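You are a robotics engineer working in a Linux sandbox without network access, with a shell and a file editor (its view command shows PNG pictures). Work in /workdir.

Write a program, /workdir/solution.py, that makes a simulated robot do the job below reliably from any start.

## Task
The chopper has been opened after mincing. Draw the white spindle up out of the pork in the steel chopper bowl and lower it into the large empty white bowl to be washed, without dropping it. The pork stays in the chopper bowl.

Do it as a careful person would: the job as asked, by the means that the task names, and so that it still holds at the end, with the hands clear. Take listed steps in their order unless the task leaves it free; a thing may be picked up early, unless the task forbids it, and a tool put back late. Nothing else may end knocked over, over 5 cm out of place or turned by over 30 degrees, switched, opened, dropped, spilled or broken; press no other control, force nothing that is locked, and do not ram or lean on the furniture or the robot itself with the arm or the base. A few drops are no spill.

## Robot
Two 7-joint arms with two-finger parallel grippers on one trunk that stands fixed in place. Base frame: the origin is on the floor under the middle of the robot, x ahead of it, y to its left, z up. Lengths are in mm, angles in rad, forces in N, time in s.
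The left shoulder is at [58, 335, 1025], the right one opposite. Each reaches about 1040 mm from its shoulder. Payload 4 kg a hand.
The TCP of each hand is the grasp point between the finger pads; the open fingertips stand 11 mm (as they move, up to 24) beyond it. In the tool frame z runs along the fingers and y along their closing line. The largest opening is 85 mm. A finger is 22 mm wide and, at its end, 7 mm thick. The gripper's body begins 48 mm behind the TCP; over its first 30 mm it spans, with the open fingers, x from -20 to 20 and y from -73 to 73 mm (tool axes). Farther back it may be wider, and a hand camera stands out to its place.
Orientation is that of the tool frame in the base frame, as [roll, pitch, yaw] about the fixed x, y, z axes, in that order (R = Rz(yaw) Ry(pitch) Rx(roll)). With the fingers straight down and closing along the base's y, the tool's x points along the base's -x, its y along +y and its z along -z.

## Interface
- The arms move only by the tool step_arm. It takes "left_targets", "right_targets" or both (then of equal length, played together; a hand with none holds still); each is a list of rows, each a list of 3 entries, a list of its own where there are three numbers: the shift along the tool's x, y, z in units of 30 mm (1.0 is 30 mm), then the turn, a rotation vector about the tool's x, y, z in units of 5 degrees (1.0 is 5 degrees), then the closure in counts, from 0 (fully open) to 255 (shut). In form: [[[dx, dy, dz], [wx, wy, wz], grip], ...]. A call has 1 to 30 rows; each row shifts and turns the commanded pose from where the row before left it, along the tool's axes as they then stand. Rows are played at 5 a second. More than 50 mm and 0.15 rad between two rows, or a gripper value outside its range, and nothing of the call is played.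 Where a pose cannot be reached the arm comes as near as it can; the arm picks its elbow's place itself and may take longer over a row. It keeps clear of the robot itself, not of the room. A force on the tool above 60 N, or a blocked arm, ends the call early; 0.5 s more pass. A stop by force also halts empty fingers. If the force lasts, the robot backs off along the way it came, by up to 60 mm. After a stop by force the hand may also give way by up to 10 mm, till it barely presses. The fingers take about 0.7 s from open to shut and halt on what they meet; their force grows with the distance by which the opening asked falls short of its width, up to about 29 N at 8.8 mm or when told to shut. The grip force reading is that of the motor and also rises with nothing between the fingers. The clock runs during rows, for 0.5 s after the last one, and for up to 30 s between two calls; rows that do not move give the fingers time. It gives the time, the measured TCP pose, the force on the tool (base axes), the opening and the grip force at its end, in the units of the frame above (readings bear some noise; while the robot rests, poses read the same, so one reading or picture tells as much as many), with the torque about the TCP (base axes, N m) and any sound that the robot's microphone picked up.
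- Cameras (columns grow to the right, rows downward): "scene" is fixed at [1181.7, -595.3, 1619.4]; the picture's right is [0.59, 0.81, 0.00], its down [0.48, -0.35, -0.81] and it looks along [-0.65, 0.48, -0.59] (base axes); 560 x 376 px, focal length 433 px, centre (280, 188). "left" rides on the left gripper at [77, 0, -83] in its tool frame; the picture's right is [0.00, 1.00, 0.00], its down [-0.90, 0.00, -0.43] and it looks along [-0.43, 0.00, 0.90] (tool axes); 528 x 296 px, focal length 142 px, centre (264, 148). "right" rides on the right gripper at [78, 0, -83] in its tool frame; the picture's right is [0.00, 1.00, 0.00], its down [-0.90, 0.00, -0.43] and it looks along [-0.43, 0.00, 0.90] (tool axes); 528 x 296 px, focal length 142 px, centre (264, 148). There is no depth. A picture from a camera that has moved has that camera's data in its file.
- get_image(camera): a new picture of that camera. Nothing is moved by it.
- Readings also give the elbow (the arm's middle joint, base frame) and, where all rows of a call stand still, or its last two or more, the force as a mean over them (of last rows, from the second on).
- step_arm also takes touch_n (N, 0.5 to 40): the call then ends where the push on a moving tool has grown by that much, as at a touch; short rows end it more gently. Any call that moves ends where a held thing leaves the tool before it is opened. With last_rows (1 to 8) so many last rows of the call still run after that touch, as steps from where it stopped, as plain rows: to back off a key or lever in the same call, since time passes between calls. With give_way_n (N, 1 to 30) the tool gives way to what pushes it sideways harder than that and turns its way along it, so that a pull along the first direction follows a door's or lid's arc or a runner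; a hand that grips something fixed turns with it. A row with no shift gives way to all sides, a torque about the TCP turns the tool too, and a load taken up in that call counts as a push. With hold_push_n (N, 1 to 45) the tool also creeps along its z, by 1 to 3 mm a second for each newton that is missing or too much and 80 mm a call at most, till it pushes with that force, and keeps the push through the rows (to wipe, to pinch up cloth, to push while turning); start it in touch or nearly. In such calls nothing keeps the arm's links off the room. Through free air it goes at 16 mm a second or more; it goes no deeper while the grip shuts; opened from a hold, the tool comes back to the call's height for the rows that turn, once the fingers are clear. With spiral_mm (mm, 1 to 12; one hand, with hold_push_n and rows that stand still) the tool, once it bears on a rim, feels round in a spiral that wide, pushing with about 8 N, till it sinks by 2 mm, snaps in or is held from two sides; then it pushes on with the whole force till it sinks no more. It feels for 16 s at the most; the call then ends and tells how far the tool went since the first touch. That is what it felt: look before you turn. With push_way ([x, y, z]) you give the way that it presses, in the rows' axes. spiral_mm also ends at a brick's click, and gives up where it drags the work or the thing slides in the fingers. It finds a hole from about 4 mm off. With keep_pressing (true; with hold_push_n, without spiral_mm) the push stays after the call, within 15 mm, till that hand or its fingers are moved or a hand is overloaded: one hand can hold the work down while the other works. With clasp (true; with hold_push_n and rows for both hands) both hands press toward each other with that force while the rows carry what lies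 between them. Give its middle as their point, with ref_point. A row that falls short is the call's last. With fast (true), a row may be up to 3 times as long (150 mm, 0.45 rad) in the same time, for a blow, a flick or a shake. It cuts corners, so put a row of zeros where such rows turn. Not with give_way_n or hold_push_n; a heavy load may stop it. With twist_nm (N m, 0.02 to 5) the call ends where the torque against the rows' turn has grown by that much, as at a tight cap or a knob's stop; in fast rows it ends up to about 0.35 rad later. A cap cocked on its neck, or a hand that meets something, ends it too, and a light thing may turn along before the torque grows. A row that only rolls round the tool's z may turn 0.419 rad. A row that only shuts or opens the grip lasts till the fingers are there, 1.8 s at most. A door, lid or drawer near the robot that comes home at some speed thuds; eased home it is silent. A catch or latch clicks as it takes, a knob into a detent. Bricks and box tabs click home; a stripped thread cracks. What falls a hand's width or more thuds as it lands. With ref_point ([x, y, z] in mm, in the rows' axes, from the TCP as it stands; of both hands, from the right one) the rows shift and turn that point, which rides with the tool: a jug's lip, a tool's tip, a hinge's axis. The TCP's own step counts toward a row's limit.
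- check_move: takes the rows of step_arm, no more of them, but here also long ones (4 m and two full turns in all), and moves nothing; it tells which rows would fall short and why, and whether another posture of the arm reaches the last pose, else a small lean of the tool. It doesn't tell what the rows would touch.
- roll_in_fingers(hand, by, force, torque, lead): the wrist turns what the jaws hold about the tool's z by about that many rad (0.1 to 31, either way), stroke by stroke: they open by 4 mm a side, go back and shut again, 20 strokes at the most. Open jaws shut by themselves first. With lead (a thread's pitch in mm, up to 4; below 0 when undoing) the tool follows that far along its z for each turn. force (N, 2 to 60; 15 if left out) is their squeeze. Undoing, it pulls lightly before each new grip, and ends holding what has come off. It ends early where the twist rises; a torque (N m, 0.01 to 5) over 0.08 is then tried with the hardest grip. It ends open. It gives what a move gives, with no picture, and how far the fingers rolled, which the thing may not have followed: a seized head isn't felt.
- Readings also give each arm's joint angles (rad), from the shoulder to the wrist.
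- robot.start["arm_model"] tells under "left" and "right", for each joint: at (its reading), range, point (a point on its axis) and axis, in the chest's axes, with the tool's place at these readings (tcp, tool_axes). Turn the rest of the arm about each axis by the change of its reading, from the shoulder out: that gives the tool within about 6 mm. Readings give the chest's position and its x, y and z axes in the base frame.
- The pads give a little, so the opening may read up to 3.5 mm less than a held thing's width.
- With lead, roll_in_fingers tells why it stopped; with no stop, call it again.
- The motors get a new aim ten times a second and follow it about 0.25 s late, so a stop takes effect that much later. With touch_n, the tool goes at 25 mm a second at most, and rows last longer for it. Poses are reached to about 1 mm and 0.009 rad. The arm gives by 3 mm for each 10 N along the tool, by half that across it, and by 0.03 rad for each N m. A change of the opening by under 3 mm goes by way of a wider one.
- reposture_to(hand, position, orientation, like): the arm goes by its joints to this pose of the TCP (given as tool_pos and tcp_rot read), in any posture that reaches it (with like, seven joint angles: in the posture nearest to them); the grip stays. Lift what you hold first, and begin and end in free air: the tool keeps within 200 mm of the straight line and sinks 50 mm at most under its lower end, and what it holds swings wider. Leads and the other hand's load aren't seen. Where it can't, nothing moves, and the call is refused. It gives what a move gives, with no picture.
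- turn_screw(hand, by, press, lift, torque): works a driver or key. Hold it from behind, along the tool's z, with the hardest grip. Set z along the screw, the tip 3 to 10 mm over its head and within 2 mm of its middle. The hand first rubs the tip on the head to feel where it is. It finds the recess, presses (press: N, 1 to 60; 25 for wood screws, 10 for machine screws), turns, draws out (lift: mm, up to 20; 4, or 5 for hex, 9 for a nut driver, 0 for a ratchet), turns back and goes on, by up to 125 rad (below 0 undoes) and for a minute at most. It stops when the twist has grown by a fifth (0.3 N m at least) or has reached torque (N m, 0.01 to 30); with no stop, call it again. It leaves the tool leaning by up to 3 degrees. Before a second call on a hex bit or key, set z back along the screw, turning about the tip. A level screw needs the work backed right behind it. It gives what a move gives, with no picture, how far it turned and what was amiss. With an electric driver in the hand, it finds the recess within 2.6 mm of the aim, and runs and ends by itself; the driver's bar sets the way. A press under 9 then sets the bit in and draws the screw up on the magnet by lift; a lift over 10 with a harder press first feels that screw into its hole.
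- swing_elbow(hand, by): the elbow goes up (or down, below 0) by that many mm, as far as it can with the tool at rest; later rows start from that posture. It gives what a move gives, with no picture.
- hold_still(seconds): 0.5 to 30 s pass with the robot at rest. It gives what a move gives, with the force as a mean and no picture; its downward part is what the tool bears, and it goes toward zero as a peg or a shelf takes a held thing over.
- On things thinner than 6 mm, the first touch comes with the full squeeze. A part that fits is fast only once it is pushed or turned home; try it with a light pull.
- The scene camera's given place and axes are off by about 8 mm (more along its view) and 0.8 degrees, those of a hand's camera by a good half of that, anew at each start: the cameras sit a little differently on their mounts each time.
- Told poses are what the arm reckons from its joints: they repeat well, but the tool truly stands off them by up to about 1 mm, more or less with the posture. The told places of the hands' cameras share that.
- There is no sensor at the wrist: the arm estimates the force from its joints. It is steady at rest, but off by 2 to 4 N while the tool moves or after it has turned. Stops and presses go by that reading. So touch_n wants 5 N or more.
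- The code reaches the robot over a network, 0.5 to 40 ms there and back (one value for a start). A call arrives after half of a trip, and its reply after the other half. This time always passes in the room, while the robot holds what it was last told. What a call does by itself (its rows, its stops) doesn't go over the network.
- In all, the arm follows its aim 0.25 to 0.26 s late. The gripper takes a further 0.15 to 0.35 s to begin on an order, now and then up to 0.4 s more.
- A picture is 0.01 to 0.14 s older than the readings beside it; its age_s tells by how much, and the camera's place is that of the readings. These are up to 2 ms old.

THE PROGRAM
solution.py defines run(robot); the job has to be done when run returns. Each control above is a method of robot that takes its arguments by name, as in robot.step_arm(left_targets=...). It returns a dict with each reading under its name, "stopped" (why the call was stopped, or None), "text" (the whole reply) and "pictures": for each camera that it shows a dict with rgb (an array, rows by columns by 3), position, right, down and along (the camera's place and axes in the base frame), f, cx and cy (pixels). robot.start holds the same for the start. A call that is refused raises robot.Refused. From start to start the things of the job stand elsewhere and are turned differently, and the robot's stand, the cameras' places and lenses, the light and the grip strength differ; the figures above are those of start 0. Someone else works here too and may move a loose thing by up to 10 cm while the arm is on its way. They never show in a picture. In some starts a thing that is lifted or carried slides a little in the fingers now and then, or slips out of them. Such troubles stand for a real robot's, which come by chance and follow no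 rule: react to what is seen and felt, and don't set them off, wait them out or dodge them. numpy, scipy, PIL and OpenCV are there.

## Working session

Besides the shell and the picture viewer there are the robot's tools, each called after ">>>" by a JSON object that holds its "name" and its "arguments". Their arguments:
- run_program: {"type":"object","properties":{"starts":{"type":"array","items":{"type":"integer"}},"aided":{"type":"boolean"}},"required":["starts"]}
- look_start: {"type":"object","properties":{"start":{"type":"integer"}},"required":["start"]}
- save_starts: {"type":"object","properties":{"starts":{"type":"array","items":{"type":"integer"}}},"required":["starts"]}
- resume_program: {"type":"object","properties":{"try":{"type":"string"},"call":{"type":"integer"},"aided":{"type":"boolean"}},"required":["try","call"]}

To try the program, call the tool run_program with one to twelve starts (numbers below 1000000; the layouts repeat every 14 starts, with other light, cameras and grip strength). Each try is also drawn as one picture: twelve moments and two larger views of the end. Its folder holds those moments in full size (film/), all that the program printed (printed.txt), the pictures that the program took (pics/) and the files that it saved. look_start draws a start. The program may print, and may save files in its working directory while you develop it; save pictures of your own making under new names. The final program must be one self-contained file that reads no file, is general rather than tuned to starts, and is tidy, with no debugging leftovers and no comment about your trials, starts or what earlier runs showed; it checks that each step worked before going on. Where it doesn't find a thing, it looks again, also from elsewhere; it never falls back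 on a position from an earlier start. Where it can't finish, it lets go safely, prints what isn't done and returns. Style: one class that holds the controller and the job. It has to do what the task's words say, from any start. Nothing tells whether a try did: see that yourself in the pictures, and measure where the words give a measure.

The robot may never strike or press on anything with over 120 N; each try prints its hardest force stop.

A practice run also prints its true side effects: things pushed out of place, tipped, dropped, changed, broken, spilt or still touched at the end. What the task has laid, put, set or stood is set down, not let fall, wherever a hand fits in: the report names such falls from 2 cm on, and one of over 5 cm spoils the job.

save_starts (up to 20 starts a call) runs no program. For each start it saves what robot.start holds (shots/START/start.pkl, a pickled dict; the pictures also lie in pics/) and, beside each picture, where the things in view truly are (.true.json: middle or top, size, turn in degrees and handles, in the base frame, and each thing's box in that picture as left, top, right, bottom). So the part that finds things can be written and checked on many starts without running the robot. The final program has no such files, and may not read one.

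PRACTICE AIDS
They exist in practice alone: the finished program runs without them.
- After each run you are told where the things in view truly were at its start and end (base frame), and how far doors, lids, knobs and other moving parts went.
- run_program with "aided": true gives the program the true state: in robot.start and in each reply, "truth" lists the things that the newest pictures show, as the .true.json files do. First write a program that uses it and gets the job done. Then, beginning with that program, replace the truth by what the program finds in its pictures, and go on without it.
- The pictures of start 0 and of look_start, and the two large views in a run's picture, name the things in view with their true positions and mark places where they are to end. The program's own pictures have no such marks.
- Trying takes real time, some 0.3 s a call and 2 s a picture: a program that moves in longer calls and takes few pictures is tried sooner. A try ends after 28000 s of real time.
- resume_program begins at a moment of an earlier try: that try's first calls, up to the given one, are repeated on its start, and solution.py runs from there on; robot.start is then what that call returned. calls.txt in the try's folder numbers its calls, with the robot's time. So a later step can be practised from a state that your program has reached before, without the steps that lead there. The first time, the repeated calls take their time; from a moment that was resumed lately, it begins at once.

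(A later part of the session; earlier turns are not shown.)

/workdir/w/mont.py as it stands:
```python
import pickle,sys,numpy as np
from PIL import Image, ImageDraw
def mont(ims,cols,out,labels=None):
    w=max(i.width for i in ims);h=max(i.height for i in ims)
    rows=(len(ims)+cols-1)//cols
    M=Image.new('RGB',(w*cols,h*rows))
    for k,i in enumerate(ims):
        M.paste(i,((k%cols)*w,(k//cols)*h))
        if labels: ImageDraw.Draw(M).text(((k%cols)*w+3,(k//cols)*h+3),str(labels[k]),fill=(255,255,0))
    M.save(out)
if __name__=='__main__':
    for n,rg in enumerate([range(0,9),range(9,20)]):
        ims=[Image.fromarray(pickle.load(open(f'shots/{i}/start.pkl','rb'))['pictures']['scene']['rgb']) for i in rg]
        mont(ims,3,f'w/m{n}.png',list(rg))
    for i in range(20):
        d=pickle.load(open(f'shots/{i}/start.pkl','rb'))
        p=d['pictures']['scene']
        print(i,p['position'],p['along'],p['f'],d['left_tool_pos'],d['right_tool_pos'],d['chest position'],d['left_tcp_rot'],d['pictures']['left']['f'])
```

View /workdir/w/z.png

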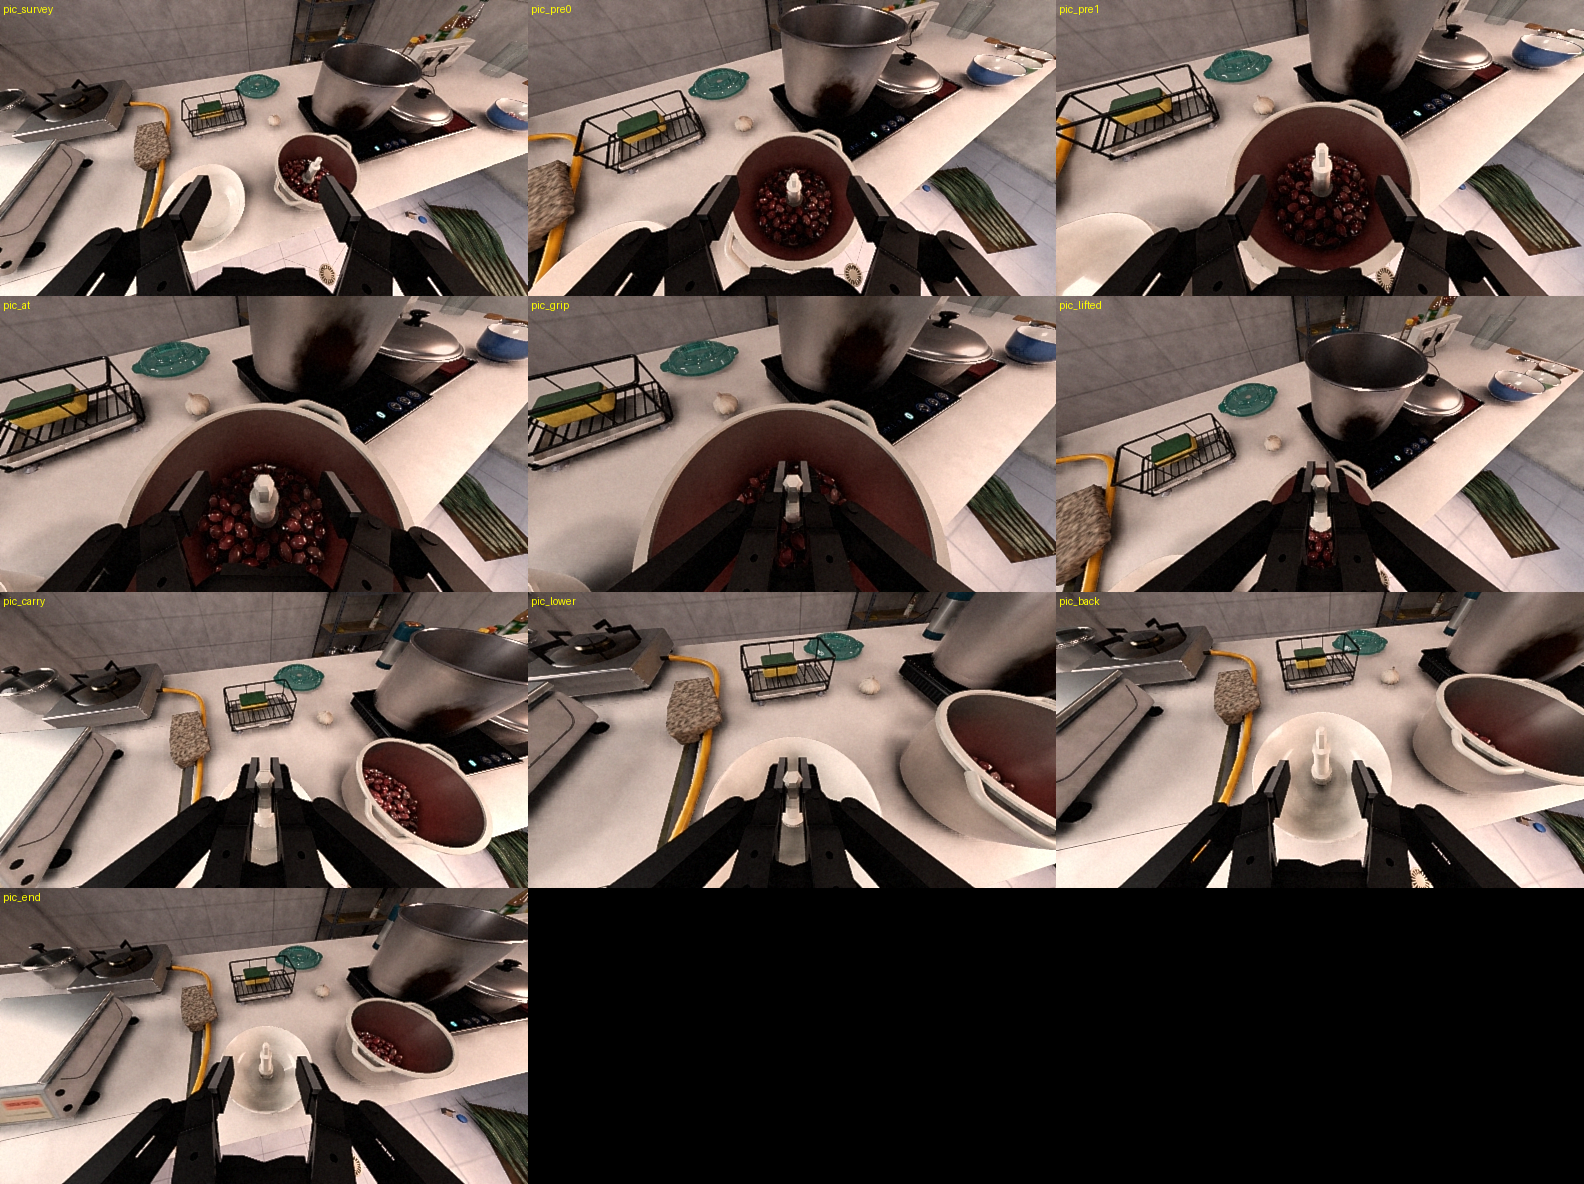

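```bash
cd /workdir; cat > w/f.py <<'E'
import pickle,sys,numpy as np
sys.path.insert(0,'w')
from mont import mont
from PIL import Image,ImageDraw
from scipy.spatial.transform import Rotation as Rot
def proj(c,P):
    d=P-c['position']; z=d@c['along']
    return np.stack([c['cx']+c['f']*(d@c['right'])/z,c['cy']+c['f']*(d@c['down'])/z],-1)
ims=[]
for i in [0,1,2,3,4,5,6,7]:
    d=pickle.load(open(f'shots/{i}/start.pkl','rb'))
    c=d['pictures']['left'];R=Rot.from_euler('xyz',d['left_tcp_rot']).as_matrix();p=np.array(d['left_tool_pos'])
    print(np.round(R.T@(c['position']-p),1),np.round(R.T@c['along'],4))
    K=4
    im=Image.fromarray((255*(c['rgb']/255)**.6).astype('u1')).crop((164,155,364,235)).resize((200*K,80*K),Image.BICUBIC)
    D=ImageDraw.Draw(im)
    for s in (1,-1):
        P=np.array([[-11,42.5,-20],[-11,42.5,11],[11,42.5,11],[11,49.5,11],[11,49.5,-20]])*[1,s,1]
        uv=(proj(c,P@R.T+p)-[164,155])*K
        D.line([tuple(x) for x in uv],fill=(255,0,0))
    ims.append(im)
mont(ims,2,'w/z.png')
E
python3 w/f.py
```

```text
[ 77.5   0.8 -83. ] [-0.4293  0.0011  0.9032]
[ 77.9   0.1 -83.4] [-0.4303 -0.0015  0.9027]
[ 76.4  -0.5 -83.1] [-4.292e-01 -3.000e-04  9.032e-01]
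[ 76.   -0.5 -83.2] [-4.313e-01  1.000e-04  9.022e-01]
[ 75.9   0.1 -82.9] [-4.301e-01  1.000e-04  9.027e-01]
[ 77.9   0.1 -82.9] [-4.299e-01 -5.000e-04  9.029e-01]
[ 77.3   0.7 -83.1] [-4.291e-01  9.000e-04  9.032e-01]
[ 76.    0.2 -83.1] [-4.306e-01  5.000e-04  9.026e-01]
```

View /workdir/w/z.png

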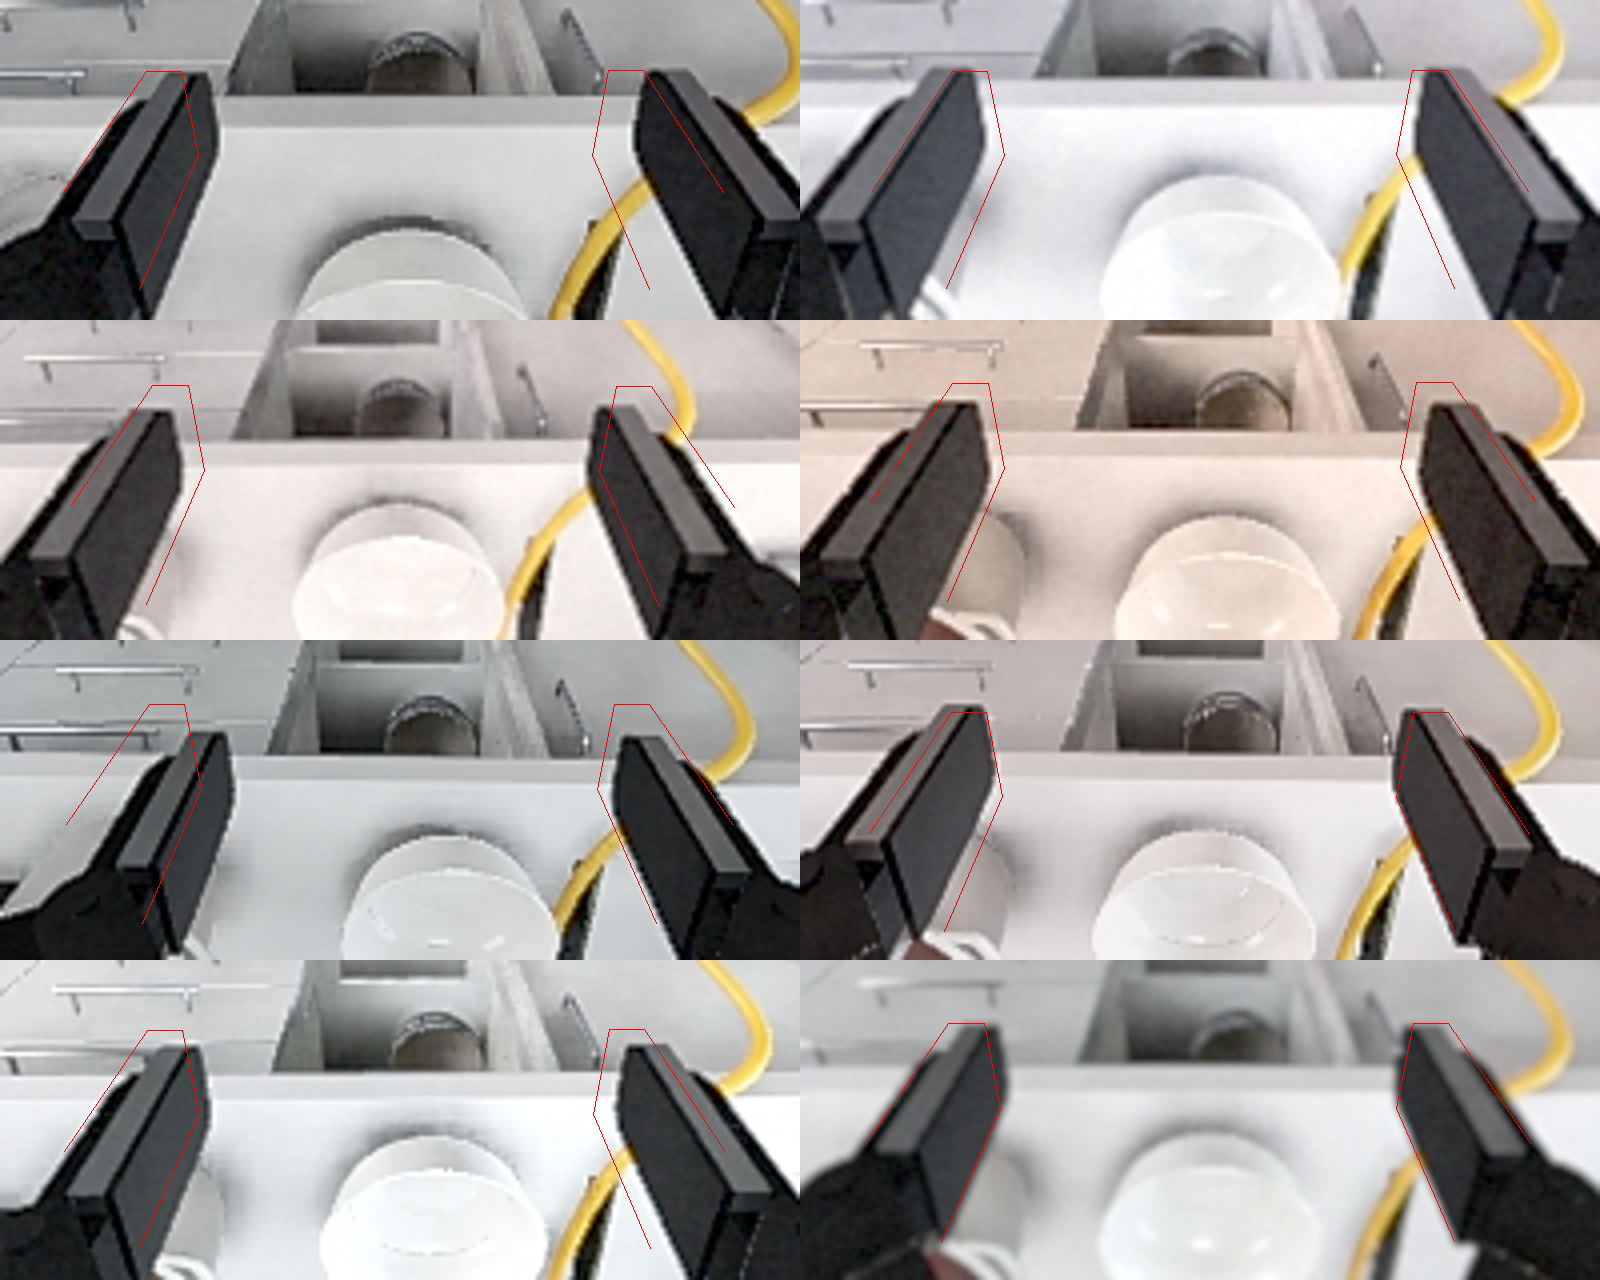

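```bash
cd /workdir; cat > w/per.py <<'E'
import numpy as np, cv2, pickle, glob
from scipy.ndimage import map_coordinates
from scipy.optimize import minimize, least_squares
from scipy.spatial.transform import Rotation as Rot
def view(c,shift=np.zeros(3)):
    g=c['rgb'].astype('f4').mean(2)
    gs=cv2.GaussianBlur(g,(0,0),0.8)
    A=np.array([c['right'],c['down'],c['along']])
    return dict(rgb=c['rgb'],g=gs,gx=cv2.Sobel(gs,cv2.CV_32F,1,0)/8,gy=cv2.Sobel(gs,cv2.CV_32F,0,1)/8,o=np.array(c['position'])+shift@A,A=A,f=c['f'],c=np.array([c['cx'],c['cy']])-.5)
def proj(v,P):
    d=(P-v['o'])@v['A'].T
    return v['c']+v['f']*d[...,:2]/np.maximum(d[...,2:],1)
def samp(im,uv,order=1):
    return map_coordinates(im,[uv[...,1],uv[...,0]],order=order,mode='constant',cval=0)
def pad_outline(width):
    h=width/2
    C=np.array([[-11,h,-15],[-11,h,11],[11,h,11],[11,h+7.5,11],[11,h+7.5,4]])
    P=[];T=[]
    for s in (1,-1):
        for a,b,n in zip(C[:-1]*[1,s,1],C[1:]*[1,s,1],(10,10,8,4)):
            for t in np.linspace(.15,.85,n): P.append(a+t*(b-a));T.append(s*(b-a)/np.linalg.norm(b-a))
    return np.array(P),np.array(T)
def calib(items):
    P,T=pad_outline(85.2)
    def score(S):
        tot=0
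        for c,p,R in items:
            v=c
            W=P@R.T+p-(S@v['A'])[:,None]
            uv=proj(v,W);t=proj(v,W+T@R.T)-uv;t/=np.linalg.norm(t,axis=-1,keepdims=True)
            g=samp(v['gx'],uv)*t[...,1]-samp(v['gy'],uv)*t[...,0]
            tot=tot+np.tanh(g/60).mean(-1)
        return tot/len(items)
    best=np.zeros(3)
    for span,st in((12,1.5),(1.5,.25)):
        a=np.arange(-span,span+1e-6,st)
        S=best+np.stack(np.meshgrid(a,a,a),-1).reshape(-1,3)
        s=score(S);best=S[s.argmax()]
    return best,s.max()
def load(d):
    L=pickle.load(open(d+'/log.pkl','rb'));out={};last=None
    for tag,r in L:
        if 'left_tool_pos' in r: last=r
        for k,c in r.get('pictures',{}).items():
            out[tag.replace('pic_',''),k]=(c,np.array(last['left_tool_pos']),Rot.from_euler('xyz',last['left_tcp_rot']).as_matrix(),{t['name']:t for t in r.get('truth',[])},last['left_width'])
    return out
if __name__=='__main__':
    for d in sorted(glob.glob('runs/003_*')):
        D=load(d)
        print(d,end=' ')
        for t in('start','survey','pre0'):
            c,p,R,_,_=D[t,'left']
            b,s=calib([(view(c),p,R)]);print(b,round(s,2),end=' | ')
        print(np.round(R.T@(c['position']-p),1))
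E
time python3 w/per.py
```

```text
runs/003_start0 [-6.25  1.    4.25] 0.53 | [-3.25 -1.5  -0.75] 0.39 | [-5.25 -0.75  5.25] 0.32 | [ 76.3  -0.  -84.1]
runs/003_start10 [-5.  0.  0.] 0.49 | [-3.25 -1.25  0.75] 0.55 | [-3.5  -4.25 13.  ] 0.31 | [ 76.4  -0.4 -84.2]
runs/003_start11 [-3.    0.   -0.25] 0.54 | [-3.5  -1.25  0.5 ] 0.43 | [-2.75 -5.   13.25] 0.31 | [ 76.3   0.2 -84.3]
runs/003_start12 [-7.75 -4.5   2.75] 0.49 | [-6.25 -3.    2.5 ] 0.49 | [-6.25 -5.25 13.5 ] 0.27 | [ 77.6  -0.8 -82.6]
runs/003_start2 [ 3.5  -3.75  0.25] 0.58 | [ 2.5  -3.25  1.5 ] 0.45 | [ 2.5  -5.5  12.25] 0.34 | [ 77.3   0.2 -82.4]
runs/003_start3 [-0.25 -2.    7.5 ] 0.57 | [-0.5  0.5  6. ] 0.42 | [-0.25  0.25  8.5 ] 0.35 | [ 77.8  -0.1 -82.3]
runs/003_start4 [-5.25 -7.25 -8.5 ] 0.54 | [-5.  -5.  -8.5] 0.46 | [-3.25 -7.5   6.  ] 0.28 | [ 77.7  -0.7 -82.5]
runs/003_start5 [ 1.5   1.25 -0.75] 0.53 | [ 1.75  0.25 -1.75] 0.43 | [ 0.75 -3.25 12.25] 0.31 | [ 76.8   0.7 -83.8]
runs/003_start6 [-3.5  -2.25  1.25] 0.61 | [-2.25 -3.75  1.5 ] 0.49 | [-2.5  -6.25 13.5 ] 0.33 | [ 76.7  -0.4 -83.9]
runs/003_start7 [-0.75 -0.75 -5.5 ] 0.47 | [  2.25  -0.5  -10.5 ] 0.37 | [ 0.75 -2.5   7.75] 0.26 | [ 77.1  -1.  -82.5]
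runs/003_start8 [ 0.5  -0.5  10.75] 0.51 | [ 2.    1.75 10.25] 0.48 | [ 2.25  0.5  11.25] 0.33 | [ 77.2  -0.7 -82.9]
runs/003_start9 [6.   0.5  3.75] 0.49 | [ 8.25 -2.   -4.25] 0.39 | [ 5.   -1.    3.75] 0.29 | [ 76.4   1.1 -83.4]
real	0m4.209s
user	0m3.580s
sys	0m0.607s
```

```bash
cd /workdir; cat > w/t2.py <<'E'
import sys; sys.path.insert(0,'w')
from per import *
from mont import mont
from PIL import Image,ImageDraw
M=[];MA=[]
DD={d:load(d) for d in sorted(glob.glob('runs/003_*'))}
for d,D in DD.items():
    m=[R.T@(c['position']-p) for (t,k),(c,p,R,_,_) in D.items() if k=='left']
    a=[np.array([c['right'],c['down'],c['along']])@R for (t,k),(c,p,R,_,_) in D.items() if k=='left']
    M+=m;MA+=a
    print(d,np.mean(m,0).round(1),np.std(m,0).round(1))
M=np.mean(M,0);MA=np.mean(MA,0);print(M,MA.round(4))
def hv(c,p,R,shift=np.zeros(3)):
    A=MA@R.T
    return view(dict(c,position=p+R@M,right=A[0],down=A[1],along=A[2]),shift)
ims=[]
for d,D in DD.items():
    bs=[calib([(hv(*D[t,'left'][:3]),)+D[t,'left'][1:3]])[0] for t in('start','survey')]
    print(d,bs)
    if d[-2:] in('t4','t8','12'):
      for t in('pre1','at','end'):
        c,p,R,tr,_=D[t,'left'];v=hv(c,p,R,bs[0])
        K=3;im=Image.fromarray(c['rgb']).crop((164,90,364,290)).resize((200*K,200*K),Image.BICUBIC);dr=ImageDraw.Draw(im)
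        def circ(x,y,z,r,n=60):
            a=np.linspace(0,2*np.pi,n);uv=(proj(v,np.c_[x+r*np.cos(a),y+r*np.sin(a),z+0*a])+.5-[164,90])*K
            for u in uv: dr.ellipse([*(u-.8),*(u+.8)],fill=(0,255,0))
        x,y,z=tr['white chopper spindle']['centre']
        circ(x,y,z+77,6,12);circ(x,y,z+42,13,16);circ(x,y,z-38,19,16)
        if t=='end': circ(*tr['mince bowl']['top'][:2],936,104);circ(x,y,857,19,16)
        else: circ(x,y,979,96)
        ims.append(im)
mont(ims,3,'w/z.png')
E
python3 w/t2.py
```

```text
runs/003_start0 [ 76.6  -0.2 -83.9] [0.3 0.4 0.3]
runs/003_start10 [ 76.6  -0.3 -83.9] [0.4 0.5 0.3]
runs/003_start11 [ 76.5   0.3 -84.3] [0.5 0.3 0.4]
runs/003_start12 [ 77.3  -0.7 -82.6] [0.4 0.4 0.3]
runs/003_start2 [ 77.3   0.2 -82.4] [0.3 0.3 0.3]
runs/003_start3 [ 77.4   0.  -82.2] [0.5 0.2 0.3]
runs/003_start4 [ 77.5  -0.4 -82.3] [0.5 0.3 0.3]
runs/003_start5 [ 76.7   0.3 -83.8] [0.4 0.3 0.3]
runs/003_start6 [ 76.7  -0.4 -83.7] [0.3 0.4 0.2]
runs/003_start7 [ 77.3  -0.7 -82.5] [0.4 0.4 0.2]
runs/003_start8 [ 77.   -0.5 -82.9] [0.3 0.5 0.2]
runs/003_start9 [ 76.8   0.7 -83.7] [0.4 0.3 0.2]
[ 76.98468881  -0.15318209 -83.19120518] [[ 2.000e-04  1.000e+00 -1.000e-04]
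 [-9.027e-01  1.000e-04 -4.304e-01]
 [-4.304e-01  1.000e-04  9.027e-01]]
runs/003_start0 [array([-5.25,  0.5 ,  4.  ]), array([-5.25,  0.25,  4.25])]
runs/003_start10 [array([-4.  , -0.5 , -0.25]), array([-3.75, -0.5 , -0.25])]
runs/003_start11 [array([-2.5, -1. , -0.5]), array([-2.75, -0.5 , -0.5 ])]
runs/003_start12 [array([-7.  , -3.75,  3.25]), array([-6.75, -3.75,  3.25])]
runs/003_start2 [array([ 3.25, -3.5 ,  0.75]), array([ 3.  , -3.75,  2.  ])]
runs/003_start3 [array([-0.75, -1.25,  7.75]), array([-0.5 , -0.75,  7.5 ])]
runs/003_start4 [array([-5.  , -6.5 , -7.75]), array([-5. , -6. , -7.5])]
runs/003_start5 [array([ 1.75,  0.25, -0.75]), array([  5.5,  -1. , -12. ])]
runs/003_start6 [array([-2.75, -2.75,  1.  ]), array([-3., -3.,  3.])]
runs/003_start7 [array([-0.25,  0.25, -5.  ]), array([  2.5,  -1.5, -12. ])]
runs/003_start8 [array([ 1.5,  0. , 11. ]), array([ 1.5 ,  1.25, 10.75])]
runs/003_start9 [array([6.  , 0.  , 3.25]), array([5.75, 0.  , 3.75])]
```

View /workdir/w/z.png

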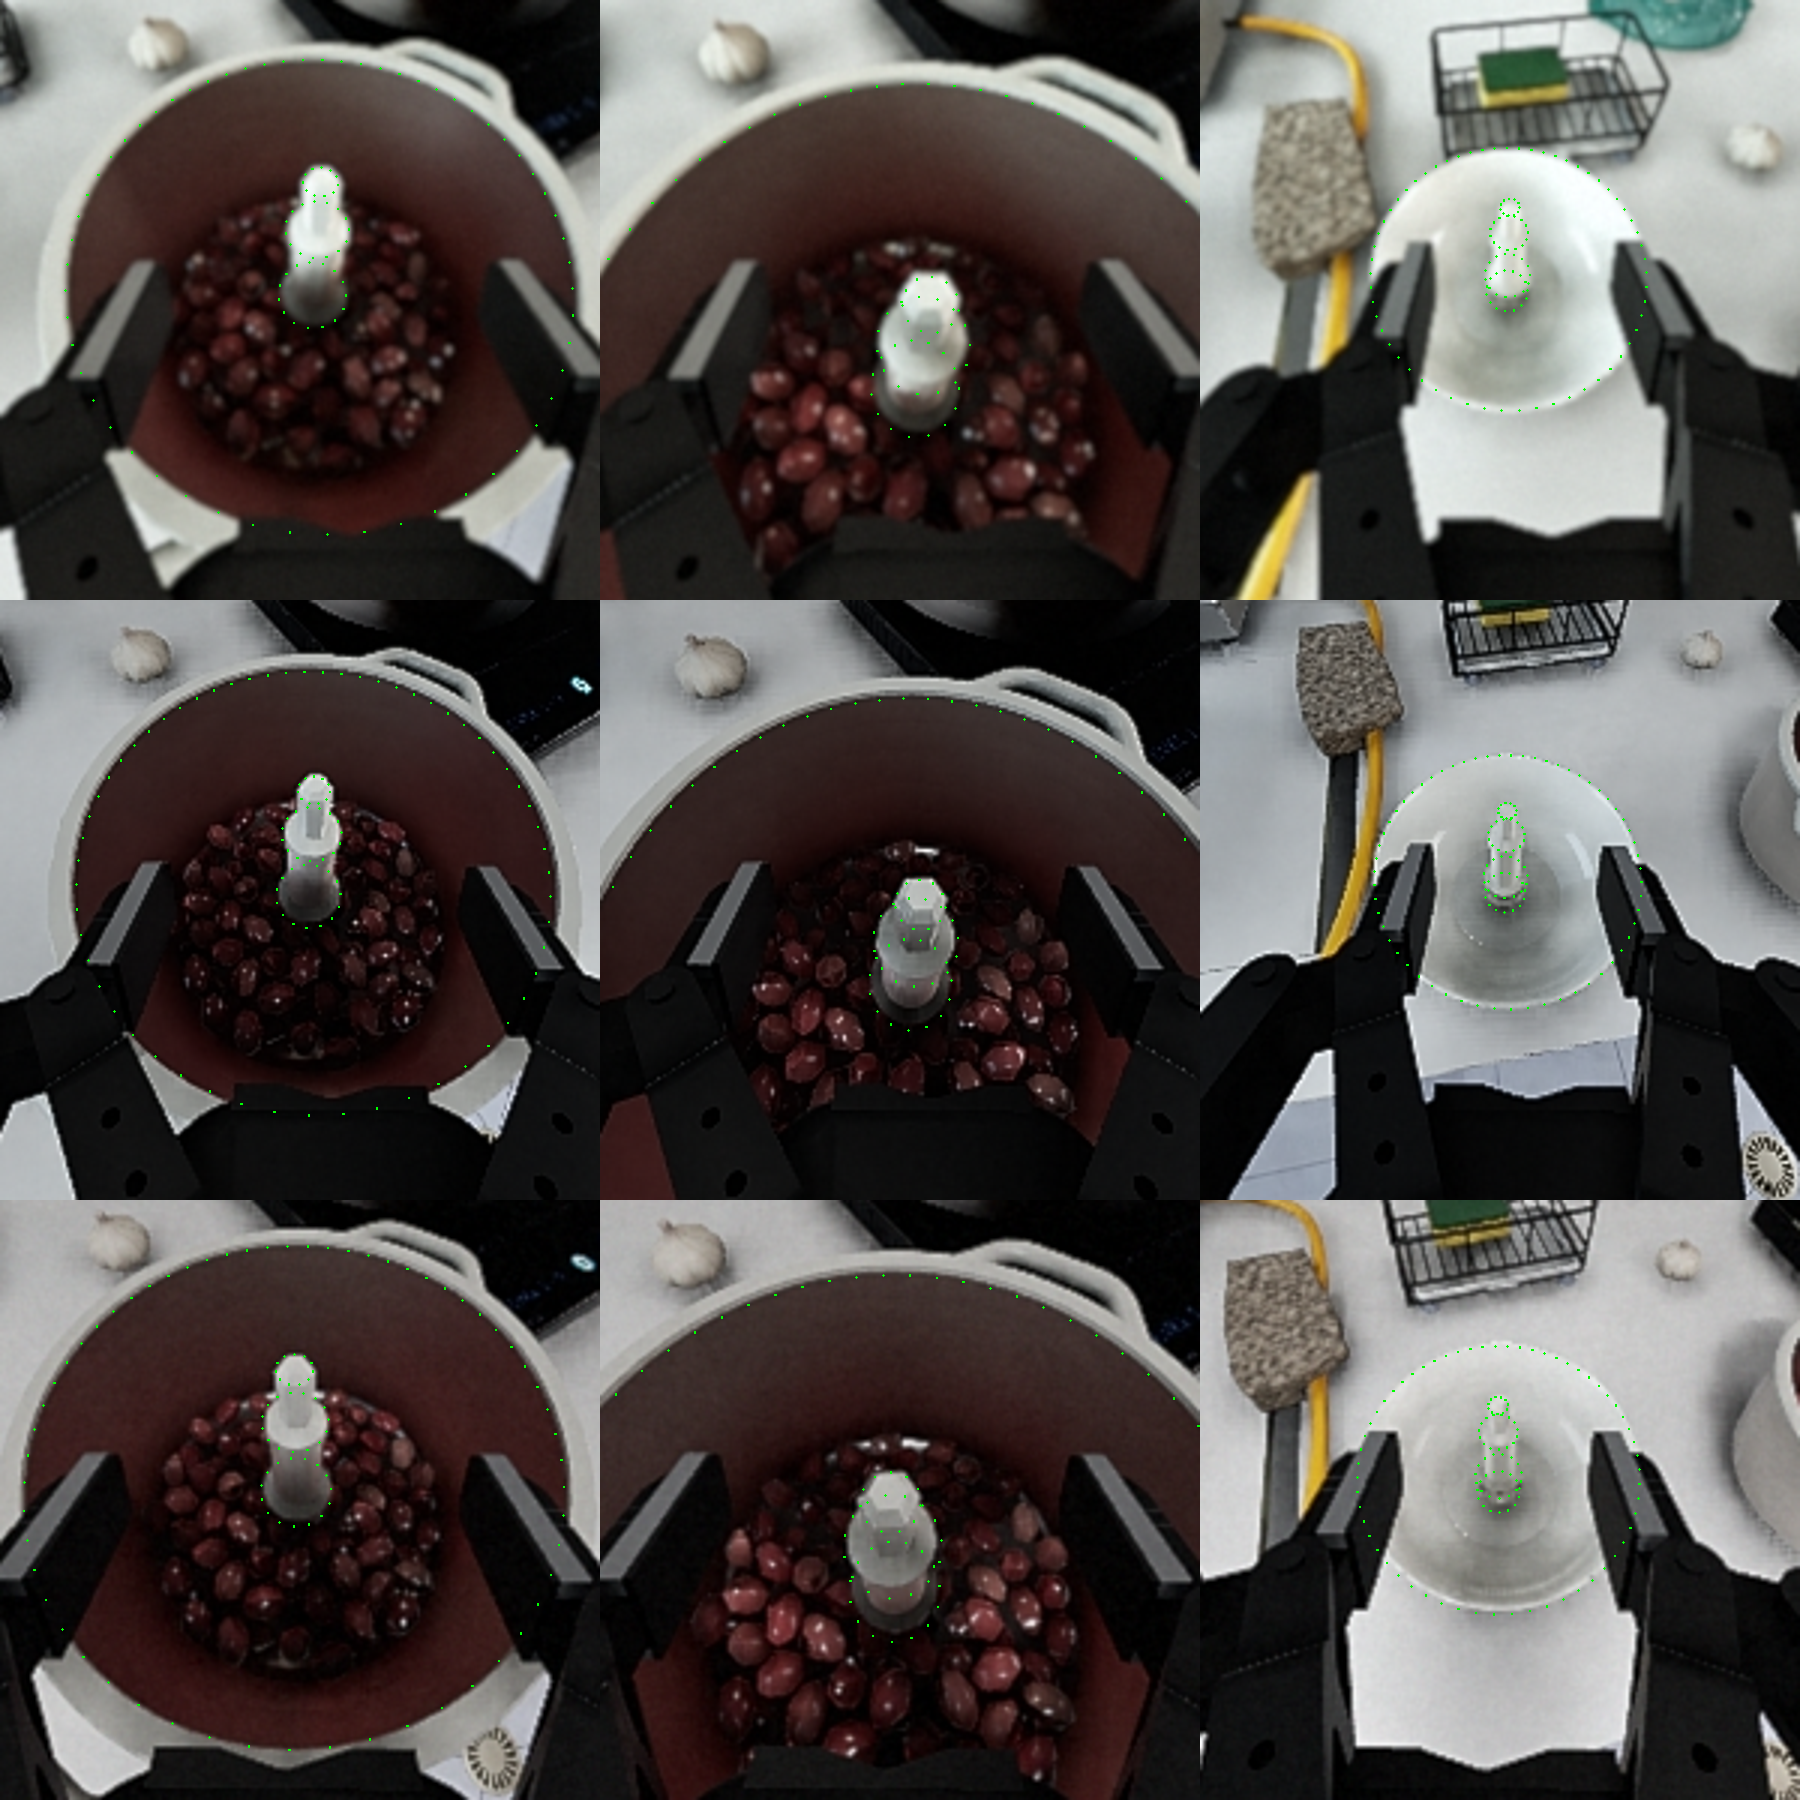

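```bash
cd /workdir; cat > core.py <<'E'
"""Draw the chopper's spindle out of the pork and stand it in the large white bowl."""
from types import SimpleNamespace

import cv2
import numpy as np
from scipy.ndimage import map_coordinates, maximum_filter
from scipy.spatial.transform import Rotation

COUNTER_Z = 850.0
CHOPPER_RIM_Z, CHOPPER_RADIUS = COUNTER_Z + 129.0, 96.0
BOWL_RIM_Z, BOWL_FLOOR_Z, BOWL_RADIUS = COUNTER_Z + 86.0, COUNTER_Z + 7.0, 103.5
SPINDLE_LENGTH = 154.0
CAMERA_PLACE = np.array([77.0, 0.0, -83.2])
CAMERA_AXES = np.array([[0.0, 1.0, 0.0], [-0.9027, 0.0, -0.4304], [-0.4304, 0.0, 0.9027]])
UP = np.array([0.0, 0.0, 1.0])


def unit(v):
    return v / np.maximum(np.linalg.norm(v, axis=-1, keepdims=True), 1e-9)


def grid(*axes):
    return np.stack(np.meshgrid(*axes, indexing="ij"), -1).reshape(-1, len(axes))


def span(reach, step):
    return np.arange(-reach, reach + 1e-6, step)


def tool_frame(heading, tilt):
    z = np.array([np.sin(tilt) * np.cos(heading), np.sin(tilt) * np.sin(heading), -np.cos(tilt)])
    x = np.array([np.cos(tilt) * np.cos(heading), np.cos(tilt) * np.sin(heading), np.sin(tilt)])
    return np.column_stack([x, np.cross(z, x), z])


def make_view(picture, place, axes):
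    rgb = cv2.GaussianBlur(picture["rgb"].astype(np.float32), (0, 0), 0.8)
    lit = rgb.reshape(-1, 3)[rgb.mean(2).ravel() >= np.percentile(rgb.mean(2), 75)]
    rgb *= 200.0 / np.maximum(lit.mean(0), 1.0)
    grey = rgb.mean(2)
    return SimpleNamespace(
        rgb=rgb, grey=grey, place=place, axes=axes, f=picture["f"],
        centre=np.array([picture["cx"], picture["cy"]]) - 0.5,
        gx=cv2.Sobel(grey, cv2.CV_32F, 1, 0) / 8, gy=cv2.Sobel(grey, cv2.CV_32F, 0, 1) / 8,
        free=np.ones_like(grey))


def project(view, points):
    d = (points - view.place) @ view.axes.T
    return view.centre + view.f * d[..., :2] / np.maximum(d[..., 2:], 1.0)


def sample(image, pixels):
    return map_coordinates(image, [pixels[..., 1], pixels[..., 0]], order=1)


def edges(view, points, tangents):
    """Gradient across (to the right of the tangent) and along an outline, and its visibility."""
    pixels = project(view, points)
    t = unit(project(view, points + tangents) - pixels)
    gx, gy = sample(view.gx, pixels), sample(view.gy, pixels)
    return gy * t[..., 0] - gx * t[..., 1], gx * t[..., 0] + gy * t[..., 1], sample(view.free, pixels)


def ring(count):
    a = np.linspace(0, 2 * np.pi, count, endpoint=False)
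    return np.column_stack([np.cos(a), np.sin(a), 0 * a])


def mask_gripper(view, pos, rot, width):
    half = width / 2
    tip = 11 + 13 * (1 - (width / 85.0) ** 2)
    knuckle = min(half + 30, 70)
    parts = [grid([-11, 11], [half, half + 9], [tip - 38, tip]),
             grid([-9, 9], [half + 5, half + 15], [tip - 40, tip - 6]),
             np.vstack([grid([-14, 14], [half + 4, knuckle], [tip - 52, tip - 40]),
                        grid([-20, 20], [6, 66], [-78, -62])]),
             grid([-20, 20], [0, 40], [-78, -47])]
    for part in parts:
        for side in (1, -1):
            pixels = project(view, (part * [1, side, 1]) @ rot.T + pos)
            cv2.fillConvexPoly(view.free, cv2.convexHull(np.round(pixels).astype(np.int32)), 0.0)
    view.free = cv2.erode(view.free, np.ones((5, 5), np.uint8))


def chopper_score(view, centres):
    out = ring(48)
    across, _, seen = edges(view, centres[:, None] + CHOPPER_RADIUS * out, np.cross(UP, out))
    rim = (np.tanh(across / 25) * seen).sum(1) / np.maximum(seen.sum(1), 24)
    inside = project(view, centres[:, None] + 0.7 * CHOPPER_RADIUS * ring(12))
    red = (view.rgb[..., 0] > 1.15 * view.rgb[..., 1] + 2).astype(np.float32)
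    seen = sample(view.free, inside)
    meat = (sample(red, inside) * seen).sum(1) / np.maximum(seen.sum(1), 3)
    return rim * (0.5 + 0.5 * np.minimum(2 * meat, 1))


def bowl_score(view, centres):
    out = ring(64)
    across, along, seen = edges(view, centres[:, None] + BOWL_RADIUS * out, np.cross(UP, out))
    fit = np.maximum(across ** 2 - 3 * along ** 2, -0.3 * (across ** 2 + along ** 2))
    fit = fit / (across ** 2 + along ** 2 + 3) * np.where(across < 0, 1.0, 0.5)
    rim = (fit * seen).sum(1) / np.maximum(seen.sum(1), 28)
    inside = project(view, centres[:, None] + BOWL_RADIUS * np.vstack([0.85 * ring(14), 0.45 * ring(6)]))
    seen = sample(view.free, inside)
    light = np.clip((sample(view.rgb.min(2), inside) - 80) / 50, 0, 1)
    return rim * ((light * seen).sum(1) / np.maximum(seen.sum(1), 2)) ** 2


def best_centre(score, view, around, reach):
    best = np.asarray(around, float)
    for reach, step in ((reach, 5.0), (5.0, 1.0)):
        reach = np.broadcast_to(reach, 2)
        centres = best + grid(span(reach[0], step), span(reach[1], step), [0.0])
        scores = score(view, centres)
        best = centres[scores.argmax()]
    return best, scores.max()
E
cat > w/t3.py <<'E'
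import sys,time,json; sys.path[:0]=['w','.']
import per,glob,pickle
from core import *
from mont import mont
from PIL import Image
def sv(c): return make_view(c,c['position'],np.array([c['right'],c['down'],c['along']]))
def hv(c,p,R,w,sh):
    A=CAMERA_AXES@R.T;v=make_view(c,p+R@CAMERA_PLACE+sh@A,A);mask_gripper(v,p,R,w);return v
def rep(score,v,z,tr):
    b,s=best_centre(score,v,[870,50,z],(280,500))
    C=np.array([870,50,z])+grid(span(280,7),span(500,7),[0.]);C=C[np.linalg.norm(C[:,:2]-tr[:2],axis=1)>50]
    return '%3.0f %.2f/%.2f'%(np.linalg.norm(b[:2]-tr[:2]),s,score(v,C).max())
if __name__=='__main__':
  ims=[]
  for d in sorted(glob.glob('runs/003_*')):
    D=per.load(d);c,p,R,_,w=D['start','left'];A=CAMERA_AXES@R.T
    sh=per.calib([(per.view(dict(c,position=p+R@CAMERA_PLACE,right=A[0],down=A[1],along=A[2])),p,R)])[0]
    o=[]
    for t,k in D:
        if k=='right' or t in('grip','at') or (t,k) in(('start','left'),('survey','scene')): continue
        c,p,R,tr,w=D[t,k];v=sv(c) if k=='scene' else hv(c,p,R,w,sh)
        if t in('start','pre0','pre1'): o.append('C'+t[:4]+k[0]+rep(chopper_score,v,CHOPPER_RIM_Z,np.array(tr['white chopper spindle']['centre'])))
        elif (t,k)!=('lifted','left'): o.append('B'+t[:4]+k[0]+rep(bowl_score,v,BOWL_RIM_Z,np.array(tr['mince bowl']['top'])))
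        if d[-2:]in('t4','t8') and k=='left' and t in('survey','lower','end'):
            im=c['rgb'].copy();im[...,2][v.free<.5]=160;ims.append(Image.fromarray(im))
    print(d[-2:],'|'.join(o))
  mont(ims,3,'w/z.png')
E
time python3 w/t3.py
```

```text
t0 Cstars 15 0.92/0.32|Bsurvl  5 0.95/0.28|Cpre0l  3 0.92/0.33|Cpre1l  2 0.86/0.19|Blifts 14 0.65/0.34|Bcarrl223 0.42/0.36|Bcarrs 17 0.52/0.33|Blowel  2 0.93/0.35|Bbackl  3 0.83/0.21|Bendl  4 0.61/0.30|Bends 17 0.43/0.33
10 Cstars 27 0.94/0.20|Bsurvl  2 0.92/0.32|Cpre0l  3 0.95/0.24|Cpre1l  1 0.90/0.22|Blifts 22 0.89/0.32|Bcarrl129 0.36/0.35|Bcarrs 21 0.71/0.32|Blowel  2 0.65/0.28|Bbackl  1 0.61/0.28|Bendl  2 0.50/0.35|Bends 25 0.54/0.30
11 Cstars 23 0.70/0.18|Bsurvl  2 0.95/0.32|Cpre0l  2 0.92/0.26|Cpre1l  1 0.85/0.22|Blifts 16 0.67/0.30|Bcarrl108 0.44/0.39|Bcarrs 16 0.54/0.28|Blowel  3 0.94/0.34|Bbackl  2 0.72/0.30|Bendl  5 0.61/0.35|Bends 16 0.52/0.26
12 Cstars 27 0.97/0.19|Bsurvl 13 0.82/0.29|Cpre0l  1 0.92/0.27|Cpre1l  1 0.88/0.23|Blifts 25 0.84/0.26|Bcarrl238 0.38/0.36|Bcarrs 26 0.59/0.28|Blowel  2 0.97/0.32|Bbackl  1 0.91/0.33|Bendl  3 0.87/0.33|Bends 26 0.71/0.28
t2 Cstars  5 0.97/0.16|Bsurvl  1 0.94/0.33|Cpre0l  1 0.94/0.23|Cpre1l  0 0.86/0.24|Blifts  5 0.84/0.39|Bcarrl335 0.46/0.40|Bcarrs  5 0.65/0.37|Blowel  2 0.86/0.34|Bbackl  0 0.70/0.30|Bendl  4 0.60/0.39|Bends  4 0.66/0.37
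t3 Cstars 13 0.98/0.24|Bsurvl  4 0.86/0.29|Cpre0l  3 0.77/0.25|Cpre1l  2 0.88/0.21|Blifts 12 0.69/0.26|Bcarrl107 0.44/0.42|Bcarrs 13 0.56/0.26|Blowel  1 0.90/0.38|Bbackl  2 0.68/0.36|Bendl  7 0.58/0.42|Bends 13 0.57/0.25
t4 Cstars  0 0.98/0.14|Bsurvl  4 0.97/0.34|Cpre0l  0 0.93/0.27|Cpre1l  4 0.75/0.22|Blifts  4 0.78/0.31|Bcarrl109 0.40/0.34|Bcarrs  4 0.56/0.37|Blowel  2 0.94/0.33|Bbackl  1 0.82/0.28|Bendl  1 0.76/0.40|Bends  4 0.64/0.32
t5 Cstars  1 0.95/0.24|Bsurvl  5 0.80/0.36|Cpre0l  2 0.92/0.24|Cpre1l  4 0.75/0.23|Blifts  2 0.83/0.35|Bcarrl122 0.43/0.41|Bcarrs  4 0.59/0.35|Blowel  2 0.71/0.33|Bbackl  2 0.68/0.31|Bendl  7 0.51/0.32|Bends  2 0.81/0.35
t6 Cstars 12 0.93/0.17|Bsurvl  2 0.95/0.35|Cpre0l  1 0.92/0.23|Cpre1l  1 0.81/0.19|Blifts 13 0.86/0.46|Bcarrl309 0.43/0.39|Bcarrs 13 0.65/0.48|Blowel  1 0.92/0.30|Bbackl  0 0.71/0.40|Bendl  2 0.58/0.34|Bends 13 0.70/0.49
t7 Cstars  9 0.95/0.15|Bsurvl  1 0.96/0.37|Cpre0l  3 0.90/0.22|Cpre1l  2 0.88/0.21|Blifts 10 0.90/0.29|Bcarrl118 0.47/0.44|Bcarrs  9 0.36/0.30|Blowel  1 0.85/0.35|Bbackl  1 0.69/0.35|Bendl  1 0.61/0.28|Bends 10 0.69/0.30
t8 Cstars 21 0.94/0.20|Bsurvl  2 0.90/0.38|Cpre0l  1 0.89/0.26|Cpre1l  1 0.83/0.21|Blifts 16 0.64/0.30|Bcarrl246 0.39/0.34|Bcarrs 16 0.46/0.29|Blowel  2 0.84/0.29|Bbackl  4 0.66/0.24|Bendl  5 0.65/0.44|Bends 16 0.57/0.31
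t9 Cstars 19 0.92/0.16|Bsurvl  2 0.87/0.44|Cpre0l  0 0.93/0.22|Cpre1l  2 0.76/0.21|Blifts 14 0.74/0.38|Bcarrl 64 0.44/0.42|Bcarrs 13 0.61/0.37|Blowel  2 0.83/0.27|Bbackl  1 0.73/0.24|Bendl  4 0.56/0.37|Bends 14 0.50/0.38
real	1m39.769s
user	1m27.732s
sys	0m12.113s
```

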